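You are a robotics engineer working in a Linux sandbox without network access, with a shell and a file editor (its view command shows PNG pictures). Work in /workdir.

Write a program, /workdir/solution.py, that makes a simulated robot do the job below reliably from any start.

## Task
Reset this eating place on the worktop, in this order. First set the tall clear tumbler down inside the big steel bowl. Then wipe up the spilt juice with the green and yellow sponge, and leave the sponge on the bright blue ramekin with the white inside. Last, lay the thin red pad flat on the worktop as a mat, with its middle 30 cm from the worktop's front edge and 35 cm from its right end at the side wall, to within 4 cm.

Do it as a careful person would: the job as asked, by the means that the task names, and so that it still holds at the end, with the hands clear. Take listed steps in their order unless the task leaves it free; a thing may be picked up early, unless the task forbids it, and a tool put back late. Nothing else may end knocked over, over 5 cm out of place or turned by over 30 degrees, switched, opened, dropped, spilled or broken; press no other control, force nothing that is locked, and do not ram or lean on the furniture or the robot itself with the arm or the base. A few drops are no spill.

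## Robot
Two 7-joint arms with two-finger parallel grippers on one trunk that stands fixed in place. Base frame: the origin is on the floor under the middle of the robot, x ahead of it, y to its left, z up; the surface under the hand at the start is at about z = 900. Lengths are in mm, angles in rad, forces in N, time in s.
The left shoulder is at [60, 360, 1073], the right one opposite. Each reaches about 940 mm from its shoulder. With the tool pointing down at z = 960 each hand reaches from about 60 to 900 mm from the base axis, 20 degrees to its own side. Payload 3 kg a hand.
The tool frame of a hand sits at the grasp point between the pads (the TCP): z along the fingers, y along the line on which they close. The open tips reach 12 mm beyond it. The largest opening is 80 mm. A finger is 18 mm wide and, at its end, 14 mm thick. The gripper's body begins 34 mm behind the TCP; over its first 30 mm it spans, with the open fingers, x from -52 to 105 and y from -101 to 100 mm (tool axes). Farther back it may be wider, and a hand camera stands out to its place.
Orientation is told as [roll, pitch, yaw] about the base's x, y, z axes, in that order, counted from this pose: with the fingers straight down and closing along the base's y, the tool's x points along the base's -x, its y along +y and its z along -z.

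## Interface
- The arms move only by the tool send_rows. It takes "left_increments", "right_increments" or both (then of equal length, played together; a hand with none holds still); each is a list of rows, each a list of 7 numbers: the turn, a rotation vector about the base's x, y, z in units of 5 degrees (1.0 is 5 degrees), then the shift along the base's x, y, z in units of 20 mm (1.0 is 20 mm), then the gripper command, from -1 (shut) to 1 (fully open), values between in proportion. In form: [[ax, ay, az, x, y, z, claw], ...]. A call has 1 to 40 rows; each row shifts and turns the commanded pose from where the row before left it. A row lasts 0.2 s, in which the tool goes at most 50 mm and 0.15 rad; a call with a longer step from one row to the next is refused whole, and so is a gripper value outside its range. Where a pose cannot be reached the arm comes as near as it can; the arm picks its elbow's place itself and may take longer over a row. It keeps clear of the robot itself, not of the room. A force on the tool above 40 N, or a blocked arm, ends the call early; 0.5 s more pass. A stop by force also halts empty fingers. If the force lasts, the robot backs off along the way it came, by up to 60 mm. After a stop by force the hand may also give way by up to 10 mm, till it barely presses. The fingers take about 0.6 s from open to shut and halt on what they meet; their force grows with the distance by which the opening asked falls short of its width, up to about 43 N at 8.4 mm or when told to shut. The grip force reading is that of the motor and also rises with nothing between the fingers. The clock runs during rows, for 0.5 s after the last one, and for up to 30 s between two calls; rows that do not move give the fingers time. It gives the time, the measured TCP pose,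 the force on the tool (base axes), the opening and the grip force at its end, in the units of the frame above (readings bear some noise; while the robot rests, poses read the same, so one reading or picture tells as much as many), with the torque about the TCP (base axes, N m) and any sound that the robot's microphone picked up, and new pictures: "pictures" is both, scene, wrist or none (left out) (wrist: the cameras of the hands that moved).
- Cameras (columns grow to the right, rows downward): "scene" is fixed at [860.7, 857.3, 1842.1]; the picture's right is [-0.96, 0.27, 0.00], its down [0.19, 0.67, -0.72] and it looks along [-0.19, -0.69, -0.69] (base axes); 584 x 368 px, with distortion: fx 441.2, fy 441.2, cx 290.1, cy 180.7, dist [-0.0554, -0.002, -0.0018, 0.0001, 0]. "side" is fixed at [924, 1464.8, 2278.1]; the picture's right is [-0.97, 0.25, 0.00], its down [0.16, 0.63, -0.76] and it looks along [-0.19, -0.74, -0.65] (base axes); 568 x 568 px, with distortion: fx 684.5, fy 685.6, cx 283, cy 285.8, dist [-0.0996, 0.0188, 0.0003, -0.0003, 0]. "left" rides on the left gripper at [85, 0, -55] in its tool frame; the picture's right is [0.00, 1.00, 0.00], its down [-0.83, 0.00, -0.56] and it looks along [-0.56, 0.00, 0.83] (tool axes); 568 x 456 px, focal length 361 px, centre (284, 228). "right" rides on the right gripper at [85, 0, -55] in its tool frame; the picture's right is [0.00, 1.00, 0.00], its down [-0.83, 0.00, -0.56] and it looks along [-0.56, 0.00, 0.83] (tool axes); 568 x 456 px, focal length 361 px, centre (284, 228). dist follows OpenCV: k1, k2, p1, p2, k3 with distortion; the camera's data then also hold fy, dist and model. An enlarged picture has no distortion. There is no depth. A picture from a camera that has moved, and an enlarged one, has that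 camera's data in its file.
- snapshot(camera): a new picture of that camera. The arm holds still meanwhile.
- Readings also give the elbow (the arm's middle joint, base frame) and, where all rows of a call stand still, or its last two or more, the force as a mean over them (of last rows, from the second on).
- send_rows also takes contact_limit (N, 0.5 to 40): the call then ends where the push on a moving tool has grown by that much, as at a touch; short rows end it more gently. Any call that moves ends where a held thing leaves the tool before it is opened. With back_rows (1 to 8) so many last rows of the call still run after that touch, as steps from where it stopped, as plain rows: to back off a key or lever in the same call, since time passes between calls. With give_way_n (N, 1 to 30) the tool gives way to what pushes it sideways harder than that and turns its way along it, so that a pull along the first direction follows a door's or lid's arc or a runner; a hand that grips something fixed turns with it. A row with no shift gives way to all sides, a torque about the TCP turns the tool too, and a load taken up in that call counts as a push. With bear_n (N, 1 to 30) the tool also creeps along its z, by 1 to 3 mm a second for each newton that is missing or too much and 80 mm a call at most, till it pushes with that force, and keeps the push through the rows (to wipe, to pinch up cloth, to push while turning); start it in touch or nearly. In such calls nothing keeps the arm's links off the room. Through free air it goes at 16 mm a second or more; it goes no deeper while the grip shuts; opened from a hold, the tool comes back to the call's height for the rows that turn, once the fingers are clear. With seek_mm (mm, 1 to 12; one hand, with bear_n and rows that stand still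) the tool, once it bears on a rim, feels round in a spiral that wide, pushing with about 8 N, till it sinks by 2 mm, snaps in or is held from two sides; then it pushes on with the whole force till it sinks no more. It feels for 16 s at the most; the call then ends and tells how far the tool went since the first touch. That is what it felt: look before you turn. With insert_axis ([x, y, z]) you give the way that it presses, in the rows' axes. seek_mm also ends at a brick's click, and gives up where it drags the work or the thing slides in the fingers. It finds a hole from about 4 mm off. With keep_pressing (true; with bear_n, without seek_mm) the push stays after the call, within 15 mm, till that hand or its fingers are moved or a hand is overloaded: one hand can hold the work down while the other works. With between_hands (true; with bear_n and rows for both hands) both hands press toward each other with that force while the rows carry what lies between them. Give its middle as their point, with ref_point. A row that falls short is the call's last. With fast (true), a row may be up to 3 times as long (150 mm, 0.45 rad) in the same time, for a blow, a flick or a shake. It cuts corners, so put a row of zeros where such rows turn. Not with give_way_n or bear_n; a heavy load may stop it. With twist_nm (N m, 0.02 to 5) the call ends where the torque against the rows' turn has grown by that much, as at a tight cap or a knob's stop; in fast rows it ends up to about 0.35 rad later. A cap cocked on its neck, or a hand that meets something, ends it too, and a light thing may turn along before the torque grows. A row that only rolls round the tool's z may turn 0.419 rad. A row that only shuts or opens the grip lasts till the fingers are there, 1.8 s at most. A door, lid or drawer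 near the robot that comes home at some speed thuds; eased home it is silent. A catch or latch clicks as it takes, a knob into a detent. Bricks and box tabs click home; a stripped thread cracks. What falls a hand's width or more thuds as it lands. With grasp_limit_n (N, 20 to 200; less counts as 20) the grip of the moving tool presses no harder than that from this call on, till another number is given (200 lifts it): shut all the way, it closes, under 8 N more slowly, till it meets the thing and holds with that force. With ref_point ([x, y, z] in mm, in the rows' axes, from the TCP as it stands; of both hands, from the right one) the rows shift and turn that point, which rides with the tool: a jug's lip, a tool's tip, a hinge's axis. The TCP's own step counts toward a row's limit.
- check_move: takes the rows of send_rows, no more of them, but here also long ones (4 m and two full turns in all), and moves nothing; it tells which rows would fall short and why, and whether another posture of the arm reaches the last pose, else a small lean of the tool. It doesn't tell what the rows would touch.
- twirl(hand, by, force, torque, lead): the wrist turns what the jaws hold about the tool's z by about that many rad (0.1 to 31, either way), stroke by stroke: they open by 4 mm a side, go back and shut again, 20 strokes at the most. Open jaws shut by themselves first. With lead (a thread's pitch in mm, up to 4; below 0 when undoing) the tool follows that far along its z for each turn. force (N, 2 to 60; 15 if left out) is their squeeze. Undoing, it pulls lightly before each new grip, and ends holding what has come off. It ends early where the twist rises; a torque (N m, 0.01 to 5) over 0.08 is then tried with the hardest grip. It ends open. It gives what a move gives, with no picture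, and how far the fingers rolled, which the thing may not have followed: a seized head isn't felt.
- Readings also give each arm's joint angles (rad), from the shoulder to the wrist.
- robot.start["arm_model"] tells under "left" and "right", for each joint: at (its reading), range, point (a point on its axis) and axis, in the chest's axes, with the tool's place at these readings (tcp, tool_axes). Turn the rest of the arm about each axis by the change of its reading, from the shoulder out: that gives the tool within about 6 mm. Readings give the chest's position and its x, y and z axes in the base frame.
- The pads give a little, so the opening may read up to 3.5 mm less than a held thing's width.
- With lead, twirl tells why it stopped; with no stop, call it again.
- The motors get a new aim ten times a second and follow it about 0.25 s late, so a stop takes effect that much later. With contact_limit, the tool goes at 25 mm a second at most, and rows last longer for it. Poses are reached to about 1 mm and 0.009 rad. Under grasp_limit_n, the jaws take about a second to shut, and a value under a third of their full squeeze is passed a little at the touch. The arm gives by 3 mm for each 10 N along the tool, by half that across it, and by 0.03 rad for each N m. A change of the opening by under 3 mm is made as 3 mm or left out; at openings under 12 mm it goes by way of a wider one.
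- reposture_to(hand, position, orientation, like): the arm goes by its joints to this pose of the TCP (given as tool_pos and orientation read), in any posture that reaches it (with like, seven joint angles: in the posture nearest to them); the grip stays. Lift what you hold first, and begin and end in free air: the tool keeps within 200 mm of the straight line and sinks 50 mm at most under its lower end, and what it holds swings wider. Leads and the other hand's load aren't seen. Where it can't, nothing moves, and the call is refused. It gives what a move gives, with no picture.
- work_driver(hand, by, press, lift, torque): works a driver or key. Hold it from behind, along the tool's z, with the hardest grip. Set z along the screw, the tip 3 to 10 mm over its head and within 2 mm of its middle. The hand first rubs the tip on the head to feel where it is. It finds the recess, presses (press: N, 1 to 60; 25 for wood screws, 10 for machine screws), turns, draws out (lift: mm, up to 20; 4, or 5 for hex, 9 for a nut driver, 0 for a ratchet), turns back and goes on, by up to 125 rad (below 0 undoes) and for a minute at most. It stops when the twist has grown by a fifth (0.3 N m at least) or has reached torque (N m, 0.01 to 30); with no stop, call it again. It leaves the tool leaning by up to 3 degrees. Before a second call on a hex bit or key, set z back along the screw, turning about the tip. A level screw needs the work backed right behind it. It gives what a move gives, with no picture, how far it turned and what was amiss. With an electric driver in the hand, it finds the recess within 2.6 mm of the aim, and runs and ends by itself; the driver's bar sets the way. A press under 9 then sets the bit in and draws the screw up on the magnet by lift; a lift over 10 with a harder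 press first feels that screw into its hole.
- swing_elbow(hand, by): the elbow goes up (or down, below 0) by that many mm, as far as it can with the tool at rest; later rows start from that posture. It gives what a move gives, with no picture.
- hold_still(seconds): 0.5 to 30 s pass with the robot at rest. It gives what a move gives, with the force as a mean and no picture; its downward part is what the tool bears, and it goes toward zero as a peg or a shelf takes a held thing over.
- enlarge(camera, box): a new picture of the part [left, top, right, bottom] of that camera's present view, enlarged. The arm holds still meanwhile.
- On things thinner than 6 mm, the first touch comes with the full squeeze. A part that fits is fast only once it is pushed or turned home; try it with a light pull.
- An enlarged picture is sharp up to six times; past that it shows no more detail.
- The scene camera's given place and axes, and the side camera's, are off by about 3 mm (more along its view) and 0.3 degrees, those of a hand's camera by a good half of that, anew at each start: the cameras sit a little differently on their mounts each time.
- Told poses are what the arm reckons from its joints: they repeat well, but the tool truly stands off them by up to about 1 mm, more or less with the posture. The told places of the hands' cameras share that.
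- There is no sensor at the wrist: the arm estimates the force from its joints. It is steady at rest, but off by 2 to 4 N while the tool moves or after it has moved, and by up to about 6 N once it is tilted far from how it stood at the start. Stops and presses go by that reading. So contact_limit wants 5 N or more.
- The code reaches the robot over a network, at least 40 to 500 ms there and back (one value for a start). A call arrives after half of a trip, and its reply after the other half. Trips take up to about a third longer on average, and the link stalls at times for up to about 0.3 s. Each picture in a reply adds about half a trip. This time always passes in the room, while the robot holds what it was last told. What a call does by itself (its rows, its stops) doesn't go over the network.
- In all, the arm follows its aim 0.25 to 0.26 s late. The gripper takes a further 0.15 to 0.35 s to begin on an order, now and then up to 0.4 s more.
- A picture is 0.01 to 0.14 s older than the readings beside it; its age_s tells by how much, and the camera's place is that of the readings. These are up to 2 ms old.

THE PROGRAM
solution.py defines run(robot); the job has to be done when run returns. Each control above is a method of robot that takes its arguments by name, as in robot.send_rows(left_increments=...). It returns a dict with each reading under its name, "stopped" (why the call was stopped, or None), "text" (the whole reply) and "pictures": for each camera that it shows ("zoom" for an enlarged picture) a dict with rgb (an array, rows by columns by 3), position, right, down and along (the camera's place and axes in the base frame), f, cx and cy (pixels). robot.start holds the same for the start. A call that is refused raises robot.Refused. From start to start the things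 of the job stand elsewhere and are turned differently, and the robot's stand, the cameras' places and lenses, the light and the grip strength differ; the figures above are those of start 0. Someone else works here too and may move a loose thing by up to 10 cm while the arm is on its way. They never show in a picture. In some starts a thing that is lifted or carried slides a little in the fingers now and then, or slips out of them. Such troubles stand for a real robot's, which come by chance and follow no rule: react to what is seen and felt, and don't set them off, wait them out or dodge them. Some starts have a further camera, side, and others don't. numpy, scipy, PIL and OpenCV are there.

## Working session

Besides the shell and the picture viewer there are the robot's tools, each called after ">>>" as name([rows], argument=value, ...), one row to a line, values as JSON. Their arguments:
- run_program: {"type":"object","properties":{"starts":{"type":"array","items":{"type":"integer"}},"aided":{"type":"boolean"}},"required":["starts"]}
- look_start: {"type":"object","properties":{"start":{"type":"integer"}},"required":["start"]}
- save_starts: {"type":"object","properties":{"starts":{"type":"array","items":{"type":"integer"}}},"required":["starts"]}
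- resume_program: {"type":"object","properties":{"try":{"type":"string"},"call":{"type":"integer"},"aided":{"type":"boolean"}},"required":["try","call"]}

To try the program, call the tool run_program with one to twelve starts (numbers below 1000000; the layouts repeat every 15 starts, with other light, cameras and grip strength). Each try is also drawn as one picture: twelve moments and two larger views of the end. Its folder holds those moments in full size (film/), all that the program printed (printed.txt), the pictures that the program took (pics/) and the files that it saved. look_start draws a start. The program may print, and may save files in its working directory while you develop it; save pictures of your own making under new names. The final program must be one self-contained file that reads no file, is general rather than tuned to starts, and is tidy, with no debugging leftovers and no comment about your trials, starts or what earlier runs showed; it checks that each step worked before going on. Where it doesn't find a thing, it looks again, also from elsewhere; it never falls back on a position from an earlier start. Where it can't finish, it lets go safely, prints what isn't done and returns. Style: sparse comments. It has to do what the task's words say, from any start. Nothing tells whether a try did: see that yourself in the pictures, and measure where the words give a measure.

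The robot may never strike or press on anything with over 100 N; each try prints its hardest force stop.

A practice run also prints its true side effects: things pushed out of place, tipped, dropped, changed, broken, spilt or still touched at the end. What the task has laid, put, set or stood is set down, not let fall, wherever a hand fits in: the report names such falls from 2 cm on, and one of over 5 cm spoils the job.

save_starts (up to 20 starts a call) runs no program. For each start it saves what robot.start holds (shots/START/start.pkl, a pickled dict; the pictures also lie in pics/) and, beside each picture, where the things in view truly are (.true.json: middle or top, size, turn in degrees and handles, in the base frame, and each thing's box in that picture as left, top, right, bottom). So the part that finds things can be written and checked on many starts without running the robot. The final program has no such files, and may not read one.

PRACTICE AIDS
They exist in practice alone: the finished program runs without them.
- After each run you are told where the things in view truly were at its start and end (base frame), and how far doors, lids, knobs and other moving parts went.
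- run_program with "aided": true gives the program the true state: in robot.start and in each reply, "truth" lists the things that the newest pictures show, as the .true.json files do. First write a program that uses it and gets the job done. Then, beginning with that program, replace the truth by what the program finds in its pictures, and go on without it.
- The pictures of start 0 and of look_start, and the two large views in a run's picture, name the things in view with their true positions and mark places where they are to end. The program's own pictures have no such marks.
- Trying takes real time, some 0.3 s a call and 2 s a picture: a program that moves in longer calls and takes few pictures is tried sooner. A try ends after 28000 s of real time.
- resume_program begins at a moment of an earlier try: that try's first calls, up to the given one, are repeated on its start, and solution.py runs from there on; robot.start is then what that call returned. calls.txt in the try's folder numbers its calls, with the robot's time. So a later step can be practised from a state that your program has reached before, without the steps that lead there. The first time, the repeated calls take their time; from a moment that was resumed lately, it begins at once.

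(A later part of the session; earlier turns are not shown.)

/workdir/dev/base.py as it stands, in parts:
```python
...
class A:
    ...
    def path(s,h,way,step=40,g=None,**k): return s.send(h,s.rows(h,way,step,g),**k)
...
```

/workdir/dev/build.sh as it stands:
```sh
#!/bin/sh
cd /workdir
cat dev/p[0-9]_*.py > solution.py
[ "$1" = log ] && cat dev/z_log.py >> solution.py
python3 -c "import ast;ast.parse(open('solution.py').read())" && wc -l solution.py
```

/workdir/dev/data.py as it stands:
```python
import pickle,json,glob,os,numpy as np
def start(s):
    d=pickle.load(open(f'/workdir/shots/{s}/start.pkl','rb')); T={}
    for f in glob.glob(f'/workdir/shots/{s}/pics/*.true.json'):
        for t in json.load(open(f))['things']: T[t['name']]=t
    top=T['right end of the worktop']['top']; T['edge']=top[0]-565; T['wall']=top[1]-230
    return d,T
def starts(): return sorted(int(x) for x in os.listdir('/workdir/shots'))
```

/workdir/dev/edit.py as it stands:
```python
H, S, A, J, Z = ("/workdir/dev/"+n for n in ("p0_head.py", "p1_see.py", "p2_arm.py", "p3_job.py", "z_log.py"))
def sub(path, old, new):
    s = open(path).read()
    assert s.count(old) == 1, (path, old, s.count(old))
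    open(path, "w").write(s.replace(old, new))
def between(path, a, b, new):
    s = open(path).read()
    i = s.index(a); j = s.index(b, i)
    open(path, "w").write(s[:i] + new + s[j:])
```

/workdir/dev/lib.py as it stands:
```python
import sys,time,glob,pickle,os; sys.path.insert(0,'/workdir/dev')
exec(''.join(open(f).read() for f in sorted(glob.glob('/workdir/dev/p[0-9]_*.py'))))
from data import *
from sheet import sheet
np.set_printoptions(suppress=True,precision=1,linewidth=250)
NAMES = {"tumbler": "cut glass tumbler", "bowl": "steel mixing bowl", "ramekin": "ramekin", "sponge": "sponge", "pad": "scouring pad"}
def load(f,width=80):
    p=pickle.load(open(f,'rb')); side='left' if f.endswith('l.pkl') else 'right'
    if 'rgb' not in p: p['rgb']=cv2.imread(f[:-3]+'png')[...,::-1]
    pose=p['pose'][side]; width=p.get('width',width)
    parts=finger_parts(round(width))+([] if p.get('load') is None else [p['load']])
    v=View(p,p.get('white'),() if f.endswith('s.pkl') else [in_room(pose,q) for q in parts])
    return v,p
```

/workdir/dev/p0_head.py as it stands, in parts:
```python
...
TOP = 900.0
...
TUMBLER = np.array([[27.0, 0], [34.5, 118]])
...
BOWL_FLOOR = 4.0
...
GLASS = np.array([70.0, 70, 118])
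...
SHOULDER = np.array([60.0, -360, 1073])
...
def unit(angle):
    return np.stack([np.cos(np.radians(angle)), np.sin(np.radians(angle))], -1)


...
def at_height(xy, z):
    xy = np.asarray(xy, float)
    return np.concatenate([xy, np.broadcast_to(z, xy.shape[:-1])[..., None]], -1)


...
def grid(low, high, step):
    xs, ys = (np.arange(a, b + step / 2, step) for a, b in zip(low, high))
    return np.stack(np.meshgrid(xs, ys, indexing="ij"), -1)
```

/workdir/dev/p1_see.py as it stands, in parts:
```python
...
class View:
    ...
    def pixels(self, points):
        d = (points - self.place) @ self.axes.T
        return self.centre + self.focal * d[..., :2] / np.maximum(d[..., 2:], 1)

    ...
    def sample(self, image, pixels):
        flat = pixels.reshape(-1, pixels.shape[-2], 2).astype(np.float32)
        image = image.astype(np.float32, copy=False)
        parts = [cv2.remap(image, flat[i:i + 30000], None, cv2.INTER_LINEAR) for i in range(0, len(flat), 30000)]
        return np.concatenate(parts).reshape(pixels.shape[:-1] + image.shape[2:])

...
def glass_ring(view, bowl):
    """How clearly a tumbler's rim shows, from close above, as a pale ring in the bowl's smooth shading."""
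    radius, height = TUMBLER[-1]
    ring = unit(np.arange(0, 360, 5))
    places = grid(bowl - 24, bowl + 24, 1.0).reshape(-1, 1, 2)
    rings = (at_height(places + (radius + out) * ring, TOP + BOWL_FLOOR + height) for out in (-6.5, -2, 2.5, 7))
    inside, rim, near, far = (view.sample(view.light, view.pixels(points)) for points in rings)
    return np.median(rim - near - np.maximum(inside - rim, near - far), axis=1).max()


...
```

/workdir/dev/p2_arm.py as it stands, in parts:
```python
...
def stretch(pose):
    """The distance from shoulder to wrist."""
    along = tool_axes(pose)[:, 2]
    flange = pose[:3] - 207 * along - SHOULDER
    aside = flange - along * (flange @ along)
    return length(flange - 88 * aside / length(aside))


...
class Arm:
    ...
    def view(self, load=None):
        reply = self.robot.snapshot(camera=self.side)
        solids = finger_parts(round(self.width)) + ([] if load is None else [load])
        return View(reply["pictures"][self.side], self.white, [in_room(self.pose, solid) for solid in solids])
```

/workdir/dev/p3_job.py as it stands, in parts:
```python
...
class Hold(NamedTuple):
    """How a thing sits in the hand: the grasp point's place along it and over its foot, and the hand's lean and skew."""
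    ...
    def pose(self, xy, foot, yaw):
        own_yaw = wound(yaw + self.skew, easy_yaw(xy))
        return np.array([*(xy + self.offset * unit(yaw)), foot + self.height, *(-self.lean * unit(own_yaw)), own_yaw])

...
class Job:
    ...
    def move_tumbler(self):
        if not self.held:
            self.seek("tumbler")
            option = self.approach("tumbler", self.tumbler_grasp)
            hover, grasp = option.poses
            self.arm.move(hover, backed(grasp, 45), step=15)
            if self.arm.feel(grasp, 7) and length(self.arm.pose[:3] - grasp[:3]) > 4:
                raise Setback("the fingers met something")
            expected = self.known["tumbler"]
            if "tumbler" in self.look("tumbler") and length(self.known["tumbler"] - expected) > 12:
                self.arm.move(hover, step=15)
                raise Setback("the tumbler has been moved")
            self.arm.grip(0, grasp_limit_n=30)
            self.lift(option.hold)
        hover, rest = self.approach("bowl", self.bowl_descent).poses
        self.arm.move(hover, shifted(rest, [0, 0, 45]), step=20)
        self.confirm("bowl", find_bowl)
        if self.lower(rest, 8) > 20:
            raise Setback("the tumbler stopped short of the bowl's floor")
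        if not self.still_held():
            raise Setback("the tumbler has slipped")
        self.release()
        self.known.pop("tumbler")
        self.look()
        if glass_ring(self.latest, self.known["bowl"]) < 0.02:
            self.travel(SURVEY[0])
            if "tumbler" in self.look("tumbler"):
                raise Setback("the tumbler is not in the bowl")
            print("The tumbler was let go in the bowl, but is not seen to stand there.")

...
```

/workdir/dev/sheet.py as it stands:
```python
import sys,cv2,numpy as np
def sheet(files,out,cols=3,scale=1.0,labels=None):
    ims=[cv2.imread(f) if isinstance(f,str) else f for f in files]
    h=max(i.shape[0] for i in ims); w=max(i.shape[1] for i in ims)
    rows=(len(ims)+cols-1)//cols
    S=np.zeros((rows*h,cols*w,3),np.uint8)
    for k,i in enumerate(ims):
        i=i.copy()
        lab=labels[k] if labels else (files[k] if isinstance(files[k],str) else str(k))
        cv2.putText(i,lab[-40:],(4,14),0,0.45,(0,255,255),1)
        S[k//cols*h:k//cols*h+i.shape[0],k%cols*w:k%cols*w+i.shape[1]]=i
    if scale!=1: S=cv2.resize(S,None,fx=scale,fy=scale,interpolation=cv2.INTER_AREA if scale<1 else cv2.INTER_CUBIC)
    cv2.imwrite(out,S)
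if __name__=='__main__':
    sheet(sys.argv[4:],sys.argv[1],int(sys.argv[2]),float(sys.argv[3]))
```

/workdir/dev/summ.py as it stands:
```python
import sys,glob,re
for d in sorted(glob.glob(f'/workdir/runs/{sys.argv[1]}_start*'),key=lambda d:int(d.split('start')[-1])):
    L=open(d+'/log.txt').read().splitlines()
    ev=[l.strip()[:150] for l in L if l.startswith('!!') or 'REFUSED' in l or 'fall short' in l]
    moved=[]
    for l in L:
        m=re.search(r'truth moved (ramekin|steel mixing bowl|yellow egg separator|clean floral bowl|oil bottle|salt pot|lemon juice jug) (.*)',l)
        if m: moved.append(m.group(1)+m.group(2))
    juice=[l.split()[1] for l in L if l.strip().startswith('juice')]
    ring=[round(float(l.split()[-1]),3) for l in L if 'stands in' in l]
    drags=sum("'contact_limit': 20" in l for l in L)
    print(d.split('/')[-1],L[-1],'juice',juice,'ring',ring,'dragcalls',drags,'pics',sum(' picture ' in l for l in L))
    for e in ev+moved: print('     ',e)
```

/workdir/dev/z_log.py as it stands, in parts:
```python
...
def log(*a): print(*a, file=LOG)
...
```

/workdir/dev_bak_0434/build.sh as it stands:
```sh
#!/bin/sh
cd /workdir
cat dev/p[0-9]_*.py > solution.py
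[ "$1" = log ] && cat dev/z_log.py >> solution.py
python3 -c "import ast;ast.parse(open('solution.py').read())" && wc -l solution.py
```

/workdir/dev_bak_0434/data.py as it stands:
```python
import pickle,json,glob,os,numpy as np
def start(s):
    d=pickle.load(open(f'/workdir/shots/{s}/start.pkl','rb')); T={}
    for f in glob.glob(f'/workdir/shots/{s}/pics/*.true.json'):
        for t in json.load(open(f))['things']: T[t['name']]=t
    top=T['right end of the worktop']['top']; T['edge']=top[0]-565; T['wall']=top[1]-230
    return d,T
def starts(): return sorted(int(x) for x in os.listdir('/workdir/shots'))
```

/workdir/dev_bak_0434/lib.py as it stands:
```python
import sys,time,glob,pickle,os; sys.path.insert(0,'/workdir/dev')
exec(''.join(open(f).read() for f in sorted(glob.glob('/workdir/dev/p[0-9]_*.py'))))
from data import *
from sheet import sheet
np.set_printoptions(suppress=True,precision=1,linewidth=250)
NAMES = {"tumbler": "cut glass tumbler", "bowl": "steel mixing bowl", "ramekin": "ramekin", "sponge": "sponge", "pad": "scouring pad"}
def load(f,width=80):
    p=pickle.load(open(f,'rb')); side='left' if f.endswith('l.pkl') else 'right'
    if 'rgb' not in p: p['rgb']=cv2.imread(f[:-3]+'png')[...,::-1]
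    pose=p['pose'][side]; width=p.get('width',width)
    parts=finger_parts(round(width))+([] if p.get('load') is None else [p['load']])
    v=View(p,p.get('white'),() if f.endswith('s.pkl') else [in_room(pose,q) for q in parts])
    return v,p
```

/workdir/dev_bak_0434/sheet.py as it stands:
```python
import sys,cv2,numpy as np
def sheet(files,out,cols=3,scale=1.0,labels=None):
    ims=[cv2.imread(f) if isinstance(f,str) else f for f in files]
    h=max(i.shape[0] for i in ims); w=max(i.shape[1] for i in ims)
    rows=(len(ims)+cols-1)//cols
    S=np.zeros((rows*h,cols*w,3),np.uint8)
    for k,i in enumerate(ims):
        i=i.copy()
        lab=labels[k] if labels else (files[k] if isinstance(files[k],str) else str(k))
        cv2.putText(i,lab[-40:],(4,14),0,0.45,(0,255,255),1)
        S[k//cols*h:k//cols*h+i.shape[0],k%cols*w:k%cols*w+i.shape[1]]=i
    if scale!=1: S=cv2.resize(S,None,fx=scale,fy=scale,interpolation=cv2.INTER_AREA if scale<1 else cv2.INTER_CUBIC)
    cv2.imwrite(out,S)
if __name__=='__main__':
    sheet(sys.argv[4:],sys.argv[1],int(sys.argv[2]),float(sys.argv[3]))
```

>>> run_program(starts=[129,130,117,118,119,120,121,122,123,124,125,126], aided=true)

```text
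start 129: the program ran to its end; ended at 204 s after 123 calls; force stops 0; side effects: none; picture: runs/022_start129/film.png
truly, at the start (base frame, mm): cut glass tumbler middle [803.0, -354.0, 959.0], turned 80.0 degrees; steel mixing bowl middle [503.0, 247.0, 953.0], turned 164.0 degrees; sponge middle [455.0, -89.0, 916.0]; ramekin middle [700.0, -30.0, 923.0], turned -90.0 degrees; scouring pad middle [467.0, -474.0, 905.0], turned -49.0 degrees; right end of the worktop top [965.0, -370.0, 900.0], turned -90.0 degrees; oil bottle cap middle [820.0, 235.0, 1113.0], turned -80.0 degrees; yellow egg separator middle [720.0, 88.0, 944.0], turned -115.0 degrees; clean floral bowl middle [730.0, 110.0, 928.0], turned -90.0 degrees; oil bottle middle [820.0, 235.0, 1009.0], turned -80.0 degrees; salt pot middle [700.0, 235.0, 920.0], turned -90.0 degrees; lemon juice jug middle [715.0, 345.0, 940.0], turned 110.0 degrees; kitchen scale tare button middle [884.0, 85.0, 919.0], slid to -0.0 (shut 0.0, open 2.0)
truly, at the end (base frame, mm): cut glass tumbler middle [498.0, 246.0, 962.0], turned 134.0 degrees; steel mixing bowl middle [503.0, 247.0, 953.0], turned 164.0 degrees; sponge middle [699.0, -37.0, 962.0]; ramekin middle [700.0, -30.0, 923.0], turned -90.0 degrees; scouring pad middle [696.0, -253.0, 905.0], turned -50.0 degrees; right end of the worktop top [965.0, -370.0, 900.0], turned -90.0 degrees
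truly, parts that move: kitchen scale tare button slides from 0 (shut) to 2 (open) mm: -0 at the start, -0 to -0 on the way, -0 at the end; dial turns from 0 (shut) to 355 (open) degrees: 0 at the start, 0 to 0 on the way, 0 at the end
All done.

start 130: the program ran to its end; ended at 231 s after 118 calls; force stops 0; side effects: none; picture: runs/022_start130/film.png
truly, at the start (base frame, mm): cut glass tumbler middle [778.0, -183.0, 959.0], turned -123.0 degrees; steel mixing bowl middle [562.0, 175.0, 953.0], turned -90.0 degrees; sponge middle [571.0, -15.0, 916.0]; ramekin middle [750.0, 20.0, 923.0], turned -90.0 degrees; scouring pad middle [555.0, -437.0, 905.0], turned -32.0 degrees; right end of the worktop top [1015.0, -320.0, 900.0], turned -90.0 degrees
truly, at the end (base frame, mm): cut glass tumbler middle [563.0, 179.0, 962.0], turned -83.0 degrees; steel mixing bowl middle [562.0, 175.0, 953.0], turned -90.0 degrees; sponge middle [757.0, 11.0, 962.0]; ramekin middle [750.0, 20.0, 923.0], turned -90.0 degrees; scouring pad middle [745.0, -205.0, 905.0], turned -33.0 degrees; right end of the worktop top [1015.0, -320.0, 900.0], turned -90.0 degrees
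truly, parts that move: dial turns from 0 (shut) to 355 (open) degrees: 0 at the start, 0 to 0 on the way, 0 at the end; kitchen scale tare button slides from 0 (shut) to 2 (open) mm: -0 at the start, -0 to -0 on the way, -0 at the end
All done.

start 117: the program ran to its end; ended at 190 s after 127 calls; force stops 0; side effects: none; picture: runs/022_start117/film.png
truly, at the start (base frame, mm): cut glass tumbler middle [796.0, -183.0, 959.0], turned 41.0 degrees; steel mixing bowl middle [492.0, 163.0, 953.0], turned 10.0 degrees; sponge middle [497.0, -56.0, 916.0]; ramekin middle [700.0, 20.0, 923.0], turned -90.0 degrees; scouring pad middle [512.0, -352.0, 905.0], turned -26.0 degrees; right end of the worktop top [965.0, -320.0, 900.0], turned -90.0 degrees; oil bottle cap middle [820.0, 285.0, 1113.0], turned -80.0 degrees; yellow egg separator middle [720.0, 138.0, 944.0], turned -115.0 degrees
truly, at the end (base frame, mm): cut glass tumbler middle [491.0, 162.0, 962.0], turned 76.0 degrees; steel mixing bowl middle [492.0, 163.0, 953.0], turned 10.0 degrees; sponge middle [708.0, 17.0, 962.0]; ramekin middle [700.0, 20.0, 923.0], turned -90.0 degrees; scouring pad middle [699.0, -196.0, 905.0], turned -26.0 degrees; right end of the worktop top [965.0, -320.0, 900.0], turned -90.0 degrees
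truly, parts that move: dial turns from 0 (shut) to 355 (open) degrees: 0 at the start, 0 to 0 on the way, 0 at the end; kitchen scale tare button slides from 0 (shut) to 2 (open) mm: -0 at the start, -0 to -0 on the way, -0 at the end
All done.

start 118: the program ran to its end; ended at 241 s after 145 calls; force stops 0; side effects: none; picture: runs/022_start118/film.png
truly, at the start (base frame, mm): cut glass tumbler middle [871.0, -304.0, 959.0], turned 154.0 degrees; steel mixing bowl middle [593.0, 193.0, 953.0], turned -8.0 degrees; sponge middle [590.0, -37.0, 916.0]; ramekin middle [925.0, -25.0, 923.0], turned 177.0 degrees; scouring pad middle [601.0, -296.0, 905.0], turned -3.0 degrees; right end of the worktop top [1065.0, -320.0, 900.0], turned -90.0 degrees; yellow egg separator middle [820.0, 138.0, 944.0], turned -115.0 degrees
truly, at the end (base frame, mm): cut glass tumbler middle [590.0, 191.0, 962.0], turned -163.0 degrees; steel mixing bowl middle [593.0, 193.0, 953.0], turned -8.0 degrees; sponge middle [933.0, -27.0, 962.0]; ramekin middle [925.0, -25.0, 923.0], turned 177.0 degrees; scouring pad middle [790.0, -201.0, 905.0], turned -2.0 degrees; right end of the worktop top [1065.0, -320.0, 900.0], turned -90.0 degrees
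truly, parts that move: dial turns from 0 (shut) to 355 (open) degrees: 0 at the start, 0 to 0 on the way, 0 at the end; kitchen scale tare button slides from 0 (shut) to 2 (open) mm: -0 at the start, -0 to -0 on the way, -0 at the end
All done.

start 119: the program ran to its end; ended at 88 s after 49 calls; force stops 0; side effects: sponge was laid on the spill, not wiped over it; picture: runs/022_start119/film.png
truly, at the start (base frame, mm): cut glass tumbler middle [959.0, -193.0, 959.0], turned -116.0 degrees; steel mixing bowl middle [598.0, 156.0, 953.0], turned 4.0 degrees; sponge middle [587.0, -32.0, 916.0]; ramekin middle [791.0, -42.0, 923.0], turned 90.0 degrees; scouring pad middle [816.0, -328.0, 905.0], turned 12.0 degrees; right end of the worktop top [1065.0, -320.0, 900.0], turned -90.0 degrees; oil bottle cap middle [920.0, 285.0, 1113.0], turned -80.0 degrees
truly, at the end (base frame, mm): cut glass tumbler middle [991.0, -115.0, 959.0], turned -114.0 degrees; steel mixing bowl middle [598.0, 156.0, 953.0], turned 4.0 degrees; sponge middle [587.0, -32.0, 916.0]; ramekin middle [791.0, -42.0, 923.0], turned 90.0 degrees; scouring pad middle [816.0, -328.0, 905.0], turned 12.0 degrees; right end of the worktop top [1065.0, -320.0, 900.0], turned -90.0 degrees
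truly, parts that move: dial turns from 0 (shut) to 355 (open) degrees: 0 at the start, 0 to 0 on the way, 0 at the end; kitchen scale tare button slides from 0 (shut) to 2 (open) mm: -0 at the start, -0 to -0 on the way, -0 at the end
set the tumbler in the bowl: there is no clear way for the hand
set the tumbler in the bowl: there is no clear way for the hand
set the tumbler in the bowl: there is no clear way for the hand
set the tumbler in the bowl: there is no clear way for the hand
set the tumbler in the bowl: there is no clear way for the hand
Not done: set the tumbler in the bowl; wipe up the juice; leave the sponge on the ramekin; lay the pad in its place

start 120: the program ran to its end; ended at 238 s after 147 calls; force stops 0; side effects: none; picture: runs/022_start120/film.png
truly, at the start (base frame, mm): cut glass tumbler middle [756.0, -277.0, 959.0], turned 153.0 degrees; steel mixing bowl middle [508.0, 276.0, 953.0], turned -77.0 degrees; sponge middle [571.0, 74.0, 916.0]; ramekin middle [700.0, 20.0, 923.0], turned -90.0 degrees; scouring pad middle [537.0, -334.0, 905.0], turned 161.0 degrees; right end of the worktop top [965.0, -320.0, 900.0], turned -90.0 degrees; oil bottle cap middle [820.0, 285.0, 1113.0], turned -80.0 degrees; yellow egg separator middle [720.0, 138.0, 944.0], turned -115.0 degrees; oil bottle middle [820.0, 285.0, 1009.0], turned -80.0 degrees; clean floral bowl middle [730.0, 160.0, 928.0], turned -90.0 degrees; salt pot middle [700.0, 285.0, 920.0], turned -90.0 degrees; lemon juice jug middle [715.0, 395.0, 940.0], turned 110.0 degrees
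truly, at the end (base frame, mm): cut glass tumbler middle [507.0, 275.0, 962.0], turned -152.0 degrees; steel mixing bowl middle [508.0, 276.0, 953.0], turned -77.0 degrees; sponge middle [706.0, 18.0, 962.0]; ramekin middle [700.0, 20.0, 923.0], turned -90.0 degrees; scouring pad middle [696.0, -198.0, 905.0], turned 161.0 degrees; right end of the worktop top [965.0, -320.0, 900.0], turned -90.0 degrees
truly, parts that move: dial turns from 0 (shut) to 355 (open) degrees: 0 at the start, 0 to 0 on the way, 0 at the end; kitchen scale tare button slides from 0 (shut) to 2 (open) mm: -0 at the start, -0 to -0 on the way, -0 at the end
set the tumbler in the bowl: stopped in row 4 (right hand): the held thing left the tool; the commanded pose is now the measured one
The tumbler was let go in the bowl, but is not seen to stand there.
All done.

start 121: the program ran to its end; ended at 185 s after 119 calls; force stops 0; side effects: none; picture: runs/022_start121/film.png
truly, at the start (base frame, mm): cut glass tumbler middle [729.0, -216.0, 959.0], turned -50.0 degrees; steel mixing bowl middle [530.0, 170.0, 953.0], turned -90.0 degrees; sponge middle [577.0, -6.0, 916.0]; ramekin middle [700.0, 20.0, 923.0], turned -90.0 degrees; scouring pad middle [460.0, -332.0, 905.0], turned 54.0 degrees; right end of the worktop top [965.0, -320.0, 900.0], turned -90.0 degrees; yellow egg separator middle [720.0, 138.0, 944.0], turned -115.0 degrees; oil bottle cap middle [820.0, 285.0, 1113.0], turned -80.0 degrees; clean floral bowl middle [730.0, 160.0, 928.0], turned -90.0 degrees; salt pot middle [700.0, 285.0, 920.0], turned -90.0 degrees
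truly, at the end (base frame, mm): cut glass tumbler middle [528.0, 170.0, 962.0], turned -14.0 degrees; steel mixing bowl middle [530.0, 170.0, 953.0], turned -90.0 degrees; sponge middle [701.0, 17.0, 962.0]; ramekin middle [700.0, 20.0, 923.0], turned -90.0 degrees; scouring pad middle [698.0, -194.0, 905.0], turned 54.0 degrees; right end of the worktop top [965.0, -320.0, 900.0], turned -90.0 degrees
truly, parts that move: dial turns from 0 (shut) to 355 (open) degrees: 0 at the start, 0 to 0 on the way, 0 at the end; kitchen scale tare button slides from 0 (shut) to 2 (open) mm: -0 at the start, -0 to -0 on the way, -0 at the end
All done.

start 122: the program ran to its end; ended at 180 s after 116 calls; force stops 0; side effects: none; picture: runs/022_start122/film.png
truly, at the start (base frame, mm): cut glass tumbler middle [898.0, -296.0, 959.0], turned -146.0 degrees; steel mixing bowl middle [541.0, 168.0, 953.0], turned 94.0 degrees; sponge middle [534.0, -37.0, 916.0]; ramekin middle [750.0, 20.0, 923.0], turned -90.0 degrees; scouring pad middle [714.0, -360.0, 905.0], turned -113.0 degrees; right end of the worktop top [1015.0, -320.0, 900.0], turned -90.0 degrees; oil bottle cap middle [870.0, 285.0, 1113.0], turned -80.0 degrees; yellow egg separator middle [770.0, 138.0, 944.0], turned -115.0 degrees
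truly, at the end (base frame, mm): cut glass tumbler middle [539.0, 167.0, 962.0], turned -106.0 degrees; steel mixing bowl middle [541.0, 168.0, 953.0], turned 94.0 degrees; sponge middle [749.0, 18.0, 962.0]; ramekin middle [750.0, 20.0, 923.0], turned -90.0 degrees; scouring pad middle [750.0, -192.0, 905.0], turned -113.0 degrees; right end of the worktop top [1015.0, -320.0, 900.0], turned -90.0 degrees
truly, parts that move: dial turns from 0 (shut) to 355 (open) degrees: 0 at the start, 0 to 0 on the way, 0 at the end; kitchen scale tare button slides from 0 (shut) to 2 (open) mm: -0 at the start, -0 to -0 on the way, -0 at the end
All done.

start 123: the program ran to its end; ended at 195 s after 125 calls; force stops 0; side effects: none; picture: runs/022_start123/film.png
truly, at the start (base frame, mm): cut glass tumbler middle [764.0, -226.0, 959.0], turned -38.0 degrees; steel mixing bowl middle [504.0, 157.0, 953.0], turned -179.0 degrees; sponge middle [461.0, -49.0, 916.0]; ramekin middle [733.0, -39.0, 923.0], turned -170.0 degrees; scouring pad middle [606.0, -412.0, 905.0], turned -128.0 degrees; right end of the worktop top [965.0, -320.0, 900.0], turned -90.0 degrees; yellow egg separator middle [720.0, 138.0, 944.0], turned -115.0 degrees; oil bottle cap middle [820.0, 285.0, 1113.0], turned -80.0 degrees; clean floral bowl middle [730.0, 160.0, 928.0], turned -90.0 degrees
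truly, at the end (base frame, mm): cut glass tumbler middle [504.0, 156.0, 962.0], turned 0.0 degrees; steel mixing bowl middle [504.0, 157.0, 953.0], turned -179.0 degrees; sponge middle [734.0, -38.0, 962.0]; ramekin middle [733.0, -39.0, 923.0], turned -170.0 degrees; scouring pad middle [696.0, -207.0, 905.0], turned -128.0 degrees; right end of the worktop top [965.0, -320.0, 900.0], turned -90.0 degrees
truly, parts that move: dial turns from 0 (shut) to 355 (open) degrees: 0 at the start, 0 to 0 on the way, 0 at the end; kitchen scale tare button slides from 0 (shut) to 2 (open) mm: -0 at the start, -0 to -0 on the way, -0 at the end
All done.

start 124: the program ran to its end; ended at 196 s after 117 calls; force stops 0; side effects: none; picture: runs/022_start124/film.png
truly, at the start (base frame, mm): cut glass tumbler middle [881.0, -288.0, 959.0], turned 40.0 degrees; steel mixing bowl middle [580.0, 170.0, 953.0], turned -90.0 degrees; sponge middle [548.0, -54.0, 916.0]; ramekin middle [750.0, 20.0, 923.0], turned -90.0 degrees; scouring pad middle [548.0, -359.0, 905.0], turned 143.0 degrees; right end of the worktop top [1015.0, -320.0, 900.0], turned -90.0 degrees; oil bottle cap middle [870.0, 285.0, 1113.0], turned -80.0 degrees; yellow egg separator middle [770.0, 138.0, 944.0], turned -115.0 degrees; salt pot middle [750.0, 285.0, 920.0], turned -90.0 degrees; clean floral bowl middle [780.0, 160.0, 928.0], turned -90.0 degrees; oil bottle middle [870.0, 285.0, 1009.0], turned -80.0 degrees; lemon juice jug middle [765.0, 395.0, 940.0], turned 110.0 degrees
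truly, at the end (base frame, mm): cut glass tumbler middle [576.0, 165.0, 962.0], turned 81.0 degrees; steel mixing bowl middle [580.0, 170.0, 953.0], turned -90.0 degrees; sponge middle [754.0, 16.0, 962.0]; ramekin middle [750.0, 20.0, 923.0], turned -90.0 degrees; scouring pad middle [746.0, -199.0, 905.0], turned 143.0 degrees; right end of the worktop top [1015.0, -320.0, 900.0], turned -90.0 degrees
truly, parts that move: dial turns from 0 (shut) to 355 (open) degrees: 0 at the start, 0 to 0 on the way, 0 at the end; kitchen scale tare button slides from 0 (shut) to 2 (open) mm: -0 at the start, -0 to -0 on the way, -0 at the end
All done.

start 125: the program ran to its end; ended at 209 s after 123 calls; force stops 0; side effects: none; picture: runs/022_start125/film.png
truly, at the start (base frame, mm): cut glass tumbler middle [733.0, -303.0, 959.0], turned -119.0 degrees; steel mixing bowl middle [530.0, 120.0, 953.0], turned -90.0 degrees; sponge middle [588.0, -81.0, 916.0]; ramekin middle [717.0, -77.0, 923.0], turned 18.0 degrees; scouring pad middle [507.0, -387.0, 905.0], turned -12.0 degrees; right end of the worktop top [965.0, -370.0, 900.0], turned -90.0 degrees; oil bottle cap middle [820.0, 235.0, 1113.0], turned -80.0 degrees; yellow egg separator middle [720.0, 88.0, 944.0], turned -115.0 degrees; clean floral bowl middle [730.0, 110.0, 928.0], turned -90.0 degrees; salt pot middle [700.0, 235.0, 920.0], turned -90.0 degrees; oil bottle middle [820.0, 235.0, 1009.0], turned -80.0 degrees; lemon juice jug middle [715.0, 345.0, 940.0], turned 110.0 degrees; kitchen scale tare button middle [884.0, 85.0, 919.0], slid to -0.0 (shut 0.0, open 2.0)
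truly, at the end (base frame, mm): cut glass tumbler middle [524.0, 119.0, 962.0], turned -80.0 degrees; steel mixing bowl middle [530.0, 120.0, 953.0], turned -90.0 degrees; sponge middle [718.0, -76.0, 962.0]; ramekin middle [717.0, -77.0, 923.0], turned 18.0 degrees; scouring pad middle [694.0, -255.0, 905.0], turned -13.0 degrees; right end of the worktop top [965.0, -370.0, 900.0], turned -90.0 degrees
truly, parts that move: kitchen scale tare button slides from 0 (shut) to 2 (open) mm: -0 at the start, -0 to -0 on the way, -0 at the end; dial turns from 0 (shut) to 355 (open) degrees: 0 at the start, 0 to 0 on the way, 0 at the end
All done.

start 126: the program ran to its end; ended at 174 s after 117 calls; force stops 0; side effects: none; picture: runs/022_start126/film.png
truly, at the start (base frame, mm): cut glass tumbler middle [705.0, -389.0, 959.0], turned -168.0 degrees; steel mixing bowl middle [530.0, 120.0, 953.0], turned -90.0 degrees; sponge middle [603.0, -92.0, 916.0]; ramekin middle [766.0, -111.0, 923.0], turned -170.0 degrees; scouring pad middle [536.0, -400.0, 905.0], turned -2.0 degrees; right end of the worktop top [965.0, -370.0, 900.0], turned -90.0 degrees; oil bottle cap middle [820.0, 235.0, 1113.0], turned -80.0 degrees; yellow egg separator middle [720.0, 88.0, 944.0], turned -115.0 degrees
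truly, at the end (base frame, mm): cut glass tumbler middle [531.0, 121.0, 962.0], turned -120.0 degrees; steel mixing bowl middle [530.0, 120.0, 953.0], turned -90.0 degrees; sponge middle [767.0, -112.0, 962.0]; ramekin middle [766.0, -111.0, 923.0], turned -170.0 degrees; scouring pad middle [696.0, -241.0, 905.0], turned -3.0 degrees; right end of the worktop top [965.0, -370.0, 900.0], turned -90.0 degrees
truly, parts that move: dial turns from 0 (shut) to 355 (open) degrees: 0 at the start, 0 to 0 on the way, 0 at the end; kitchen scale tare button slides from 0 (shut) to 2 (open) mm: -0 at the start, -0 to -0 on the way, -0 at the end
All done.
```

```bash
cd /workdir; cut -c1-220 runs/022_start119/log.txt | sed -n '/set the tumbler/,$p' | head -30; python3 dev/summ.py 022; grep -h "stands in" runs/02[12]*/log.txt | tr '\n' ' '
```

```text
== set the tumbler in the bowl
  9 t=14.9 r rows 9 {} [740.4, -150.3, 1205.6] [ 2. -9.  0.] F [0.3, -0.5, -1.0] w 80.0 gf 0.0 el [254.0, -295.9, 1327.8] q3 -0.049  
 10 t=16.6 r rows 4 {} [828.3, -204.9, 1158.2] [  3. -18.  -1.] F [-0.4, -0.4, 0.1] w 80.0 gf 0.0 el [299.1, -306.0, 1289.1] q3 -0.068  
 11 picture v04
      look ('tumbler',) tumbler[2.3 0.4] 1.1s
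 12 check 14 every row is in reach
      choose 15 (15.0, array([ 958.5, -193.1, 1005.8,   44.2,    8.2,  190.5]), 80.0, (np.float64(2.82842712474619), np.float64(105.82842712474618), 45, 0.0), 'gap', np.float64(102.9)) 0.0s
 13 t=20.6 r rows 9 {} [847.3, -203.4, 1154.7] [-15. -20.  47.] F [-1.4, 0.4, -0.2] w 80.0 gf 0.0 el [300.1, -316.1, 1288.8] q3 0.047  
 14 t=23.1 r rows 9 {} [871.7, -203.9, 1151.3] [-32.   1. 101.] F [-0.6, 1.0, -1.0] w 80.0 gf 0.0 el [308.0, -330.2, 1283.0] q3 0.201  
 15 t=24.2 repo right [871.7, -204.2, 1151.2] el [306.1, -322.0, 1284.0] q3 0.108 
 16 t=26.7 r rows 9 {} [895.7, -202.8, 1148.1] [-24.  34. 151.] F [0.8, 1.5, -1.2] w 80.0 gf 0.0 el [317.9, -338.0, 1272.1] q3 0.272  
 17 t=27.7 repo right [895.5, -202.4, 1148.0] el [316.1, -328.9, 1272.7] q3 0.18 
 18 t=29.8 r rows 7 {} [910.5, -201.9, 1056.6] [   1.   45. -169.] F [-0.2, 0.4, -0.7] w 80.0 gf 0.1 el [338.0, -335.0, 1242.1] q3 0.199  
      truth moved cut glass tumbler [959.0, -193.0, 959.0] -> [976.0, -150.0, 959.0] tilt 0
      truth moved cut glass tumbler [976.0, -150.0, 959.0] -> [983.0, -134.0, 959.0] tilt 0
 19 picture v05
      look ('tumbler',) tumbler[ 2.6 -2.2] 1.1s
      choose 15 None 0.0s
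!! there is no clear way for the hand
 20 t=33.0 r rows 5 {} [910.1, -202.7, 1144.6] [   0.   45. -169.] F [0.0, 0.9, -1.2] w 80.0 gf 0.0 el [325.8, -336.9, 1262.1] q3 0.257  
      truth moved cut glass tumbler [983.0, -134.0, 959.0] -> [991.0, -115.0, 959.0] tilt 0
 21 t=34.0 repo right [910.0, -202.8, 1144.1] el [324.1, -328.0, 1263.0] q3 0.162 
 22 t=36.6 r rows 9 {} [833.8, -213.8, 1183.4] [-22.  26. 149.] F [1.3, 0.7, -0.8] w 80.0 gf 0.1 el [265.0, -329.1, 1325.0] q3 0.093  
 23 t=39.1 r rows 9 {} [738.0, -228.8, 1231.4] [-19.   1. 105.] F [0.0, 0.0, -1.4] w 80.0 gf 0.1 el [208.0, -332.9, 1362.9] q3 0.01  
 24 t=41.7 r rows 9 {} [638.6, -242.0, 1280.2] [-1. -4. 58.] F [-0.5, -0.3, -0.3] w 80.0 gf 0.1 el [167.9, -339.2, 1379.9] q3 -0.026  
 25 t=44.2 r rows 9 {} [542.6, -256.8, 1329.2] [ 3. 11. 11.] F [1.1, 0.3, -0.5] w 80.0 gf 0.0 el [148.0, -343.1, 1386.9] q3 -0.037  
 26 t=45.5 r rows 3 {} [519.6, -259.8, 1339.9] [ 0. 15. -0.] F [0.5, -0.1, -0.1] w 80.0 gf 0.0 el [144.0, -344.0, 1388.0] q3 -0.037  
== set the tumbler in the bowl
 27 t=48.1 r rows 9 {} [738.3, -188.9, 1203.5] [  4. -11.  -0.] F [0.7, 0.0, -0.6] w 80.0 gf 0.1 el [234.9, -315.9, 1345.1] q3 -0.01  
 28 t=49.6 r rows 4 {} [831.5, -157.9, 1142.3] [  6. -23.  -1.] F [0.3, 0.7, -0.5] w 80.0 gf 0.1 el [290.9, -294.1, 1294.9] q3 -0.063  
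022_start117 elbow min y -380.8 juice ['1415', '0'] ring [0.088] dragcalls 3 pics 25
      yellow egg separator[720.0, 138.0, 944.0] -> [723.0, 142.0, 945.0] tilt 2
022_start118 elbow min y -369.1 juice ['1479', '0'] ring [0.085] dragcalls 3 pics 24
022_start119 elbow min y -365.1 juice [] ring [] dragcalls 0 pics 9
      !! there is no clear way for the hand
      !! there is no clear way for the hand
      !! there is no clear way for the hand
      !! there is no clear way for the hand
      !! there is no clear way for the hand
022_start120 elbow min y -377.9 juice ['1454', '0'] ring [0.006] dragcalls 3 pics 26
      !! stopped in row 4 (right hand): the held thing left the tool; the commanded pose is now the measured one
022_start121 elbow min y -378.9 juice ['1441', '0'] ring [0.079] dragcalls 3 pics 22
      yellow egg separator[720.0, 138.0, 944.0] -> [721.0, 145.0, 944.0] tilt 0
022_start122 elbow min y -367.1 juice ['1390', '0'] ring [0.1] dragcalls 2 pics 22
022_start123 elbow min y -404.9 juice ['1487', '0'] ring [0.081] dragcalls 3 pics 22
022_start124 elbow min y -371.0 juice ['1434', '0'] ring [0.098] dragcalls 3 pics 22
022_start125 elbow min y -375.0 juice ['1533', '0'] ring [0.087] dragcalls 3 pics 24
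022_start126 elbow min y -376.9 juice ['1416', '0'] ring [0.07] dragcalls 3 pics 22
022_start129 elbow min y -403.9 juice ['1467', '0'] ring [0.093] dragcalls 3 pics 22
      yellow egg separator[720.0, 88.0, 944.0] -> [721.0, 93.0, 944.0] tilt 0
022_start130 elbow min y -374.1 juice ['1498', '0'] ring [0.066] dragcalls 3 pics 22
      stands in 0.088342905       stands in 0.022280693       stands in 0.07473469       stands in 0.10031247       stands in 0.07003641       stands in 0.07602024       stands in 0.09043026       stands in 0.079334974       stands in 0.074245214       stands in 0.10140848       stands in 0.09576726       stands in 0.04445505       stands in 0.08840656       stands in 0.084910154       stands in 0.0063078403       stands in 0.07925916       stands in 0.09983921       stands in 0.08135319       stands in 0.09758806       stands in 0.086940765       stands in 0.07033253       stands in 0.09344292       stands in 0.06641197 
```

View /workdir/runs/022_start119/film.png

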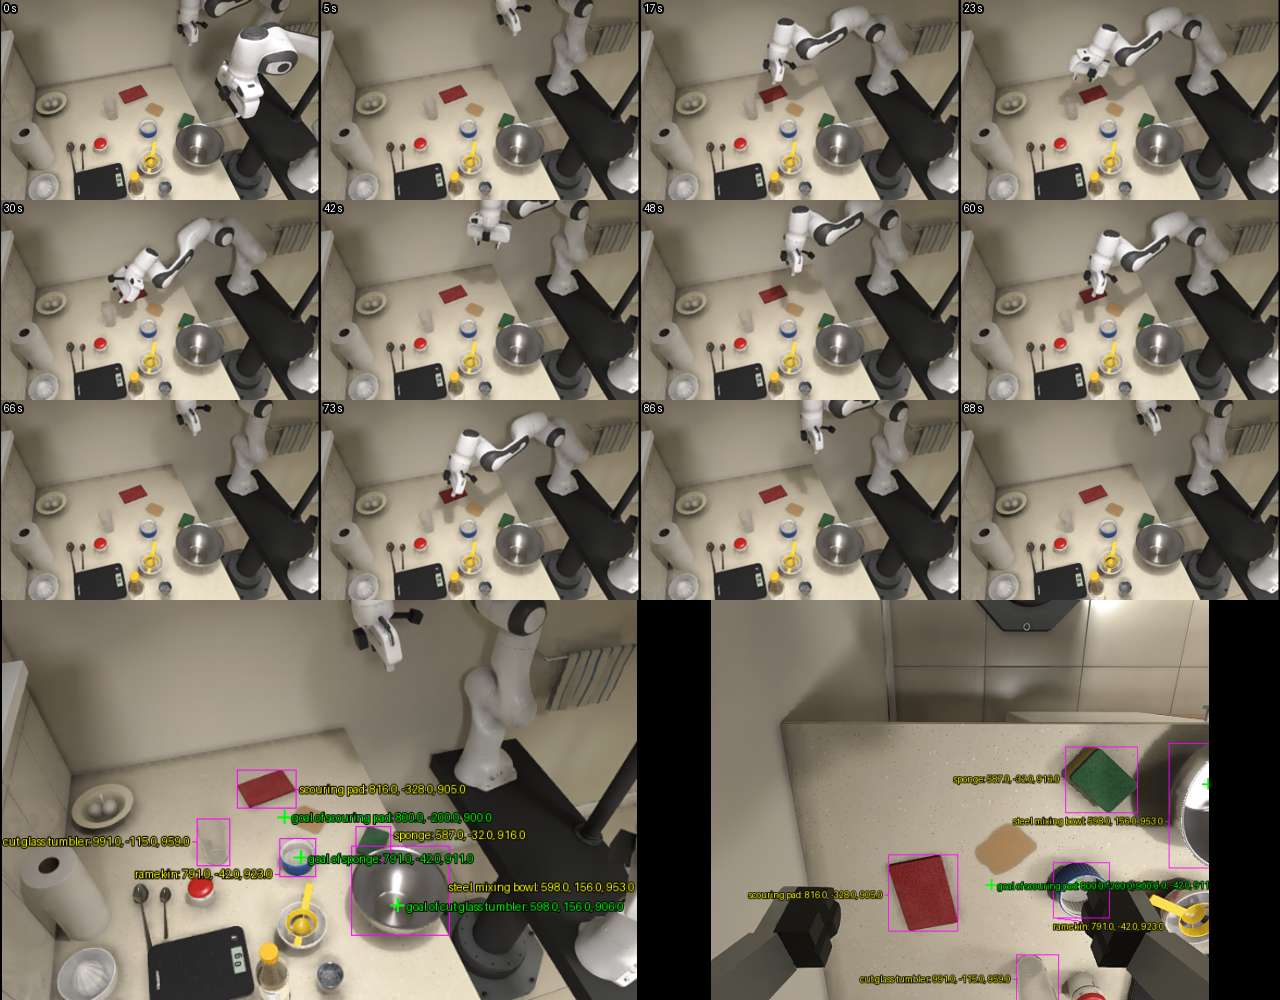

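```bash
cd /workdir; grep -B3 "stands in" runs/022_start120/log.txt runs/021_start106/log.txt runs/021_start116/log.txt | cut -c1-200; cat > /tmp/t.py <<'E'
import sys; sys.path.insert(0,'/workdir/dev')
from lib import *
for lean in (35,45,55,60,63,68):
  for short in (4,8):
    hold = Hold(GLASS, short*np.sin(np.radians(lean)), GLASS[2]-15+short*np.cos(np.radians(lean)), lean)
    print(lean, short, [max(d for d in range(700,1000) if stretch(hold.pose(SHOULDER[:2]+d*unit(15), TOP, 195))<R) for R in (708,715)])
E
python3 /tmp/t.py; python3 - <<'E'
import json,glob,numpy as np
for s in range(15):
    t=json.load(open(glob.glob(f'/workdir/shots/{s}/pics/*scene*.true.json')[0]))
    t=t if isinstance(t,list) else t.get('things',t)
    c=[x for x in t if 'tumbler' in x['name']][0]['centre']
    print(s, c, round(np.hypot(c[0]-60,c[1]+360)))
E
```

```text
runs/022_start120/log.txt- 63 t=103.7 r rows 5 {} [480.7, 238.3, 1065.9] [  -0.   35. -125.] F [-1.0, 0.2, 0.2] w 79.7 gf 0.2 el [170.9, -216.0, 1344.0] q3 0.084  
runs/022_start120/log.txt- 64 picture v12
runs/022_start120/log.txt-      look () bowl[-3.  -0.3] 0.5s
runs/022_start120/log.txt:      stands in 0.0063078403
--
runs/021_start106/log.txt- 39 t=64.0 r rows 5 {} [498.4, 134.0, 1066.8] [   0.   35. -131.] F [1.9, -1.3, -1.2] w 80.0 gf 0.0 el [149.1, -271.1, 1374.9] q3 0.175  
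runs/021_start106/log.txt- 40 picture v09
runs/021_start106/log.txt-      look () bowl[ 1.  -4.7] 0.7s
runs/021_start106/log.txt:      stands in 0.022280693
--
runs/021_start116/log.txt- 55 t=88.6 r rows 5 {} [579.0, 168.1, 1066.9] [  -0.   35. -135.] F [1.2, -0.1, 0.3] w 79.6 gf 0.1 el [200.0, -234.1, 1339.9] q3 0.122  
runs/021_start116/log.txt- 56 picture v12
runs/021_start116/log.txt-      look () bowl[ -2.  -10.3] 0.4s
runs/021_start116/log.txt:      stands in 0.04445505
35 4 [899, 906]
35 8 [901, 908]
45 4 [919, 926]
45 8 [921, 928]
55 4 [931, 938]
55 8 [934, 941]
60 4 [933, 940]
60 8 [937, 944]
63 4 [933, 941]
63 8 [937, 944]
68 4 [932, 939]
68 8 [936, 943]
0 [756.0, -277.0, 959.0] 701
1 [729.0, -216.0, 959.0] 684
2 [898.0, -296.0, 959.0] 840
3 [764.0, -226.0, 959.0] 717
4 [881.0, -288.0, 959.0] 824
5 [733.0, -303.0, 959.0] 675
6 [705.0, -389.0, 959.0] 646
7 [826.0, -238.0, 959.0] 776
8 [811.0, -203.0, 959.0] 767
9 [803.0, -354.0, 959.0] 743
10 [778.0, -183.0, 959.0] 739
11 [889.0, -309.0, 959.0] 831
12 [796.0, -183.0, 959.0] 757
13 [871.0, -304.0, 959.0] 813
14 [959.0, -193.0, 959.0] 914
```

```bash
cd /workdir; python3 dev/sheet.py /tmp/s.png 3 1.0 runs/022_start120/v12.png runs/021_start106/v09.png runs/021_start116/v12.png
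```

```text
(no output)
```

View /tmp/s.png

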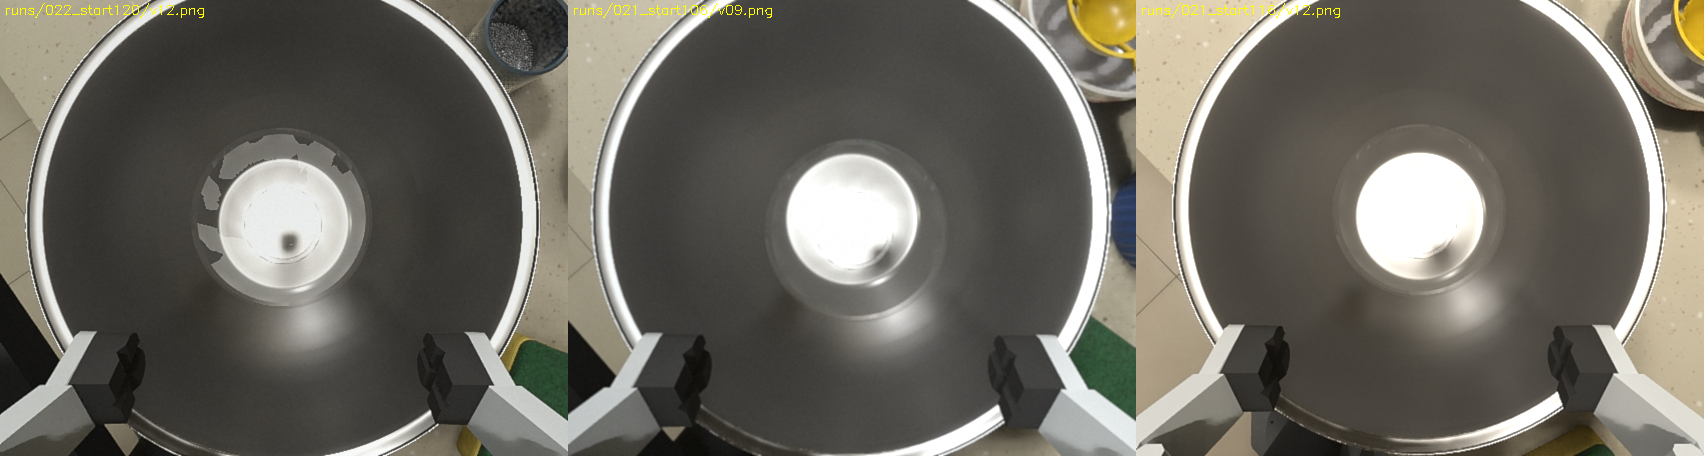

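```bash
cd /workdir; cat dev/lib.py; cat > /tmp/t.py <<'E'
import sys,glob,re; sys.path.insert(0,'/workdir/dev')
from lib import *
def ring(view, bowl, radius, outs):
    height = TUMBLER[-1,1]
    r = unit(np.arange(0, 360, 5))
    places = grid(bowl - 24, bowl + 24, 1.0).reshape(-1, 1, 2)
    rings = (at_height(places + (radius + out) * r, TOP + BOWL_FLOOR + height) for out in outs)
    rim, near, far = (view.sample(view.light, view.pixels(points)) for points in rings)
    return np.median(rim - near - np.abs(near - far), axis=1).max()
for f in sorted(glob.glob('/workdir/runs/02[012]_start*/log.txt')):
    t=open(f).read()
    m=re.findall(r'picture (v\d+)\n.*\n\s+stands in ([-\d.e]+)',t)
    for n,s in m:
        v,d=load(f.replace('log.txt',n+'.pkl'))[:2]
        b=np.array(d['truth']['steel mixing bowl']['centre'][:2])
        print(f[14:26],n,s[:5],[[round(float(ring(v,b,R,o)),3) for R in (34.5,42,48)] for o in ((-2,2.5,7),(-1.5,2,5.5))])
E
python3 /tmp/t.py
```

```text
import sys,time,glob,pickle,os; sys.path.insert(0,'/workdir/dev')
exec(''.join(open(f).read() for f in sorted(glob.glob('/workdir/dev/p[0-9]_*.py'))))
from data import *
from sheet import sheet
np.set_printoptions(suppress=True,precision=1,linewidth=250)
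NAMES = {"tumbler": "cut glass tumbler", "bowl": "steel mixing bowl", "ramekin": "ramekin", "sponge": "sponge", "pad": "scouring pad"}
def load(f,width=80):
    p=pickle.load(open(f,'rb')); side='left' if f.endswith('l.pkl') else 'right'
    if 'rgb' not in p: p['rgb']=cv2.imread(f[:-3]+'png')[...,::-1]
    pose=p['pose'][side]; width=p.get('width',width)
    parts=finger_parts(round(width))+([] if p.get('load') is None else [p['load']])
    v=View(p,p.get('white'),() if f.endswith('s.pkl') else [in_room(pose,q) for q in parts])
    return v,p
021_start105 v11 0.088 [[0.099, 0.045, 0.025], [0.09, 0.024, 0.024]]
021_start106 v09 0.022 [[0.121, 0.049, 0.02], [0.11, 0.034, 0.018]]
021_start107 v10 0.074 [[0.067, 0.036, 0.037], [0.05, 0.027, 0.032]]
021_start108 v09 0.100 [[0.115, 0.04, 0.024], [0.104, 0.029, 0.02]]
021_start109 v09 0.070 [[0.101, 0.031, 0.027], [0.091, 0.023, 0.023]]
021_start110 v11 0.076 [[0.095, 0.04, 0.023], [0.099, 0.025, 0.018]]
021_start111 v09 0.090 [[0.104, 0.035, 0.023], [0.103, 0.024, 0.02]]
021_start112 v09 0.079 [[0.111, 0.038, 0.026], [0.099, 0.029, 0.021]]
021_start113 v09 0.074 [[0.088, 0.039, 0.029], [0.088, 0.026, 0.022]]
021_start114 v09 0.101 [[0.1, 0.039, 0.022], [0.108, 0.023, 0.015]]
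021_start115 v10 0.095 [[0.099, 0.039, 0.026], [0.095, 0.03, 0.017]]
021_start116 v12 0.044 [[0.075, 0.033, 0.032], [0.061, 0.021, 0.031]]
022_start117 v11 0.088 [[0.098, 0.036, 0.024], [0.101, 0.026, 0.023]]
022_start118 v09 0.084 [[0.1, 0.044, 0.026], [0.09, 0.031, 0.019]]
022_start120 v12 0.006 [[0.18, 0.047, 0.027], [0.131, 0.035, 0.022]]
022_start121 v09 0.079 [[0.09, 0.036, 0.031], [0.088, 0.029, 0.028]]
022_start122 v09 0.099 [[0.094, 0.042, 0.03], [0.094, 0.038, 0.03]]
022_start123 v09 0.081 [[0.097, 0.038, 0.026], [0.09, 0.026, 0.018]]
022_start124 v09 0.097 [[0.108, 0.041, 0.026], [0.109, 0.028, 0.016]]
022_start125 v10 0.086 [[0.09, 0.044, 0.027], [0.092, 0.029, 0.021]]
022_start126 v09 0.070 [[0.101, 0.033, 0.027], [0.097, 0.027, 0.023]]
022_start129 v09 0.093 [[0.124, 0.043, 0.022], [0.121, 0.03, 0.02]]
022_start130 v09 0.066 [[0.071, 0.038, 0.03], [0.059, 0.027, 0.019]]
```

```bash
cd /workdir; cat > /tmp/e.py <<'E'
import sys; sys.path.insert(0,'/workdir/dev')
from edit import *
sub(S, "for out in (-6.5, -2, 2.5, 7))\n    inside, rim, near, far =", "for out in (-1.5, 2, 5.5))\n    rim, near, far =")
sub(S, "np.median(rim - near - np.maximum(inside - rim, near - far), axis=1).max()", "np.median(rim - near - np.abs(near - far), axis=1).max()")
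sub(J, 'self.known["bowl"]) < 0.02:', 'self.known["bowl"]) < 0.042:')
E
python3 /tmp/e.py && sh dev/build.sh log; python3 - <<'E'
import glob,re,collections
c=collections.Counter(); n=0
for f in glob.glob('/workdir/runs/0[12]*_start*/log.txt'):
    t=open(f).read()
    if '== set the tumbler' not in t: continue
    n+=1
    for m in set(re.findall(r'truth moved (steel mixing bowl|ramekin)',t)): c[m]+=1
    if 'left the tool' in t: c['left']+=1
print(n,c)
E
```

```text
1153 solution.py
64 Counter({'left': 30, 'ramekin': 1})
```

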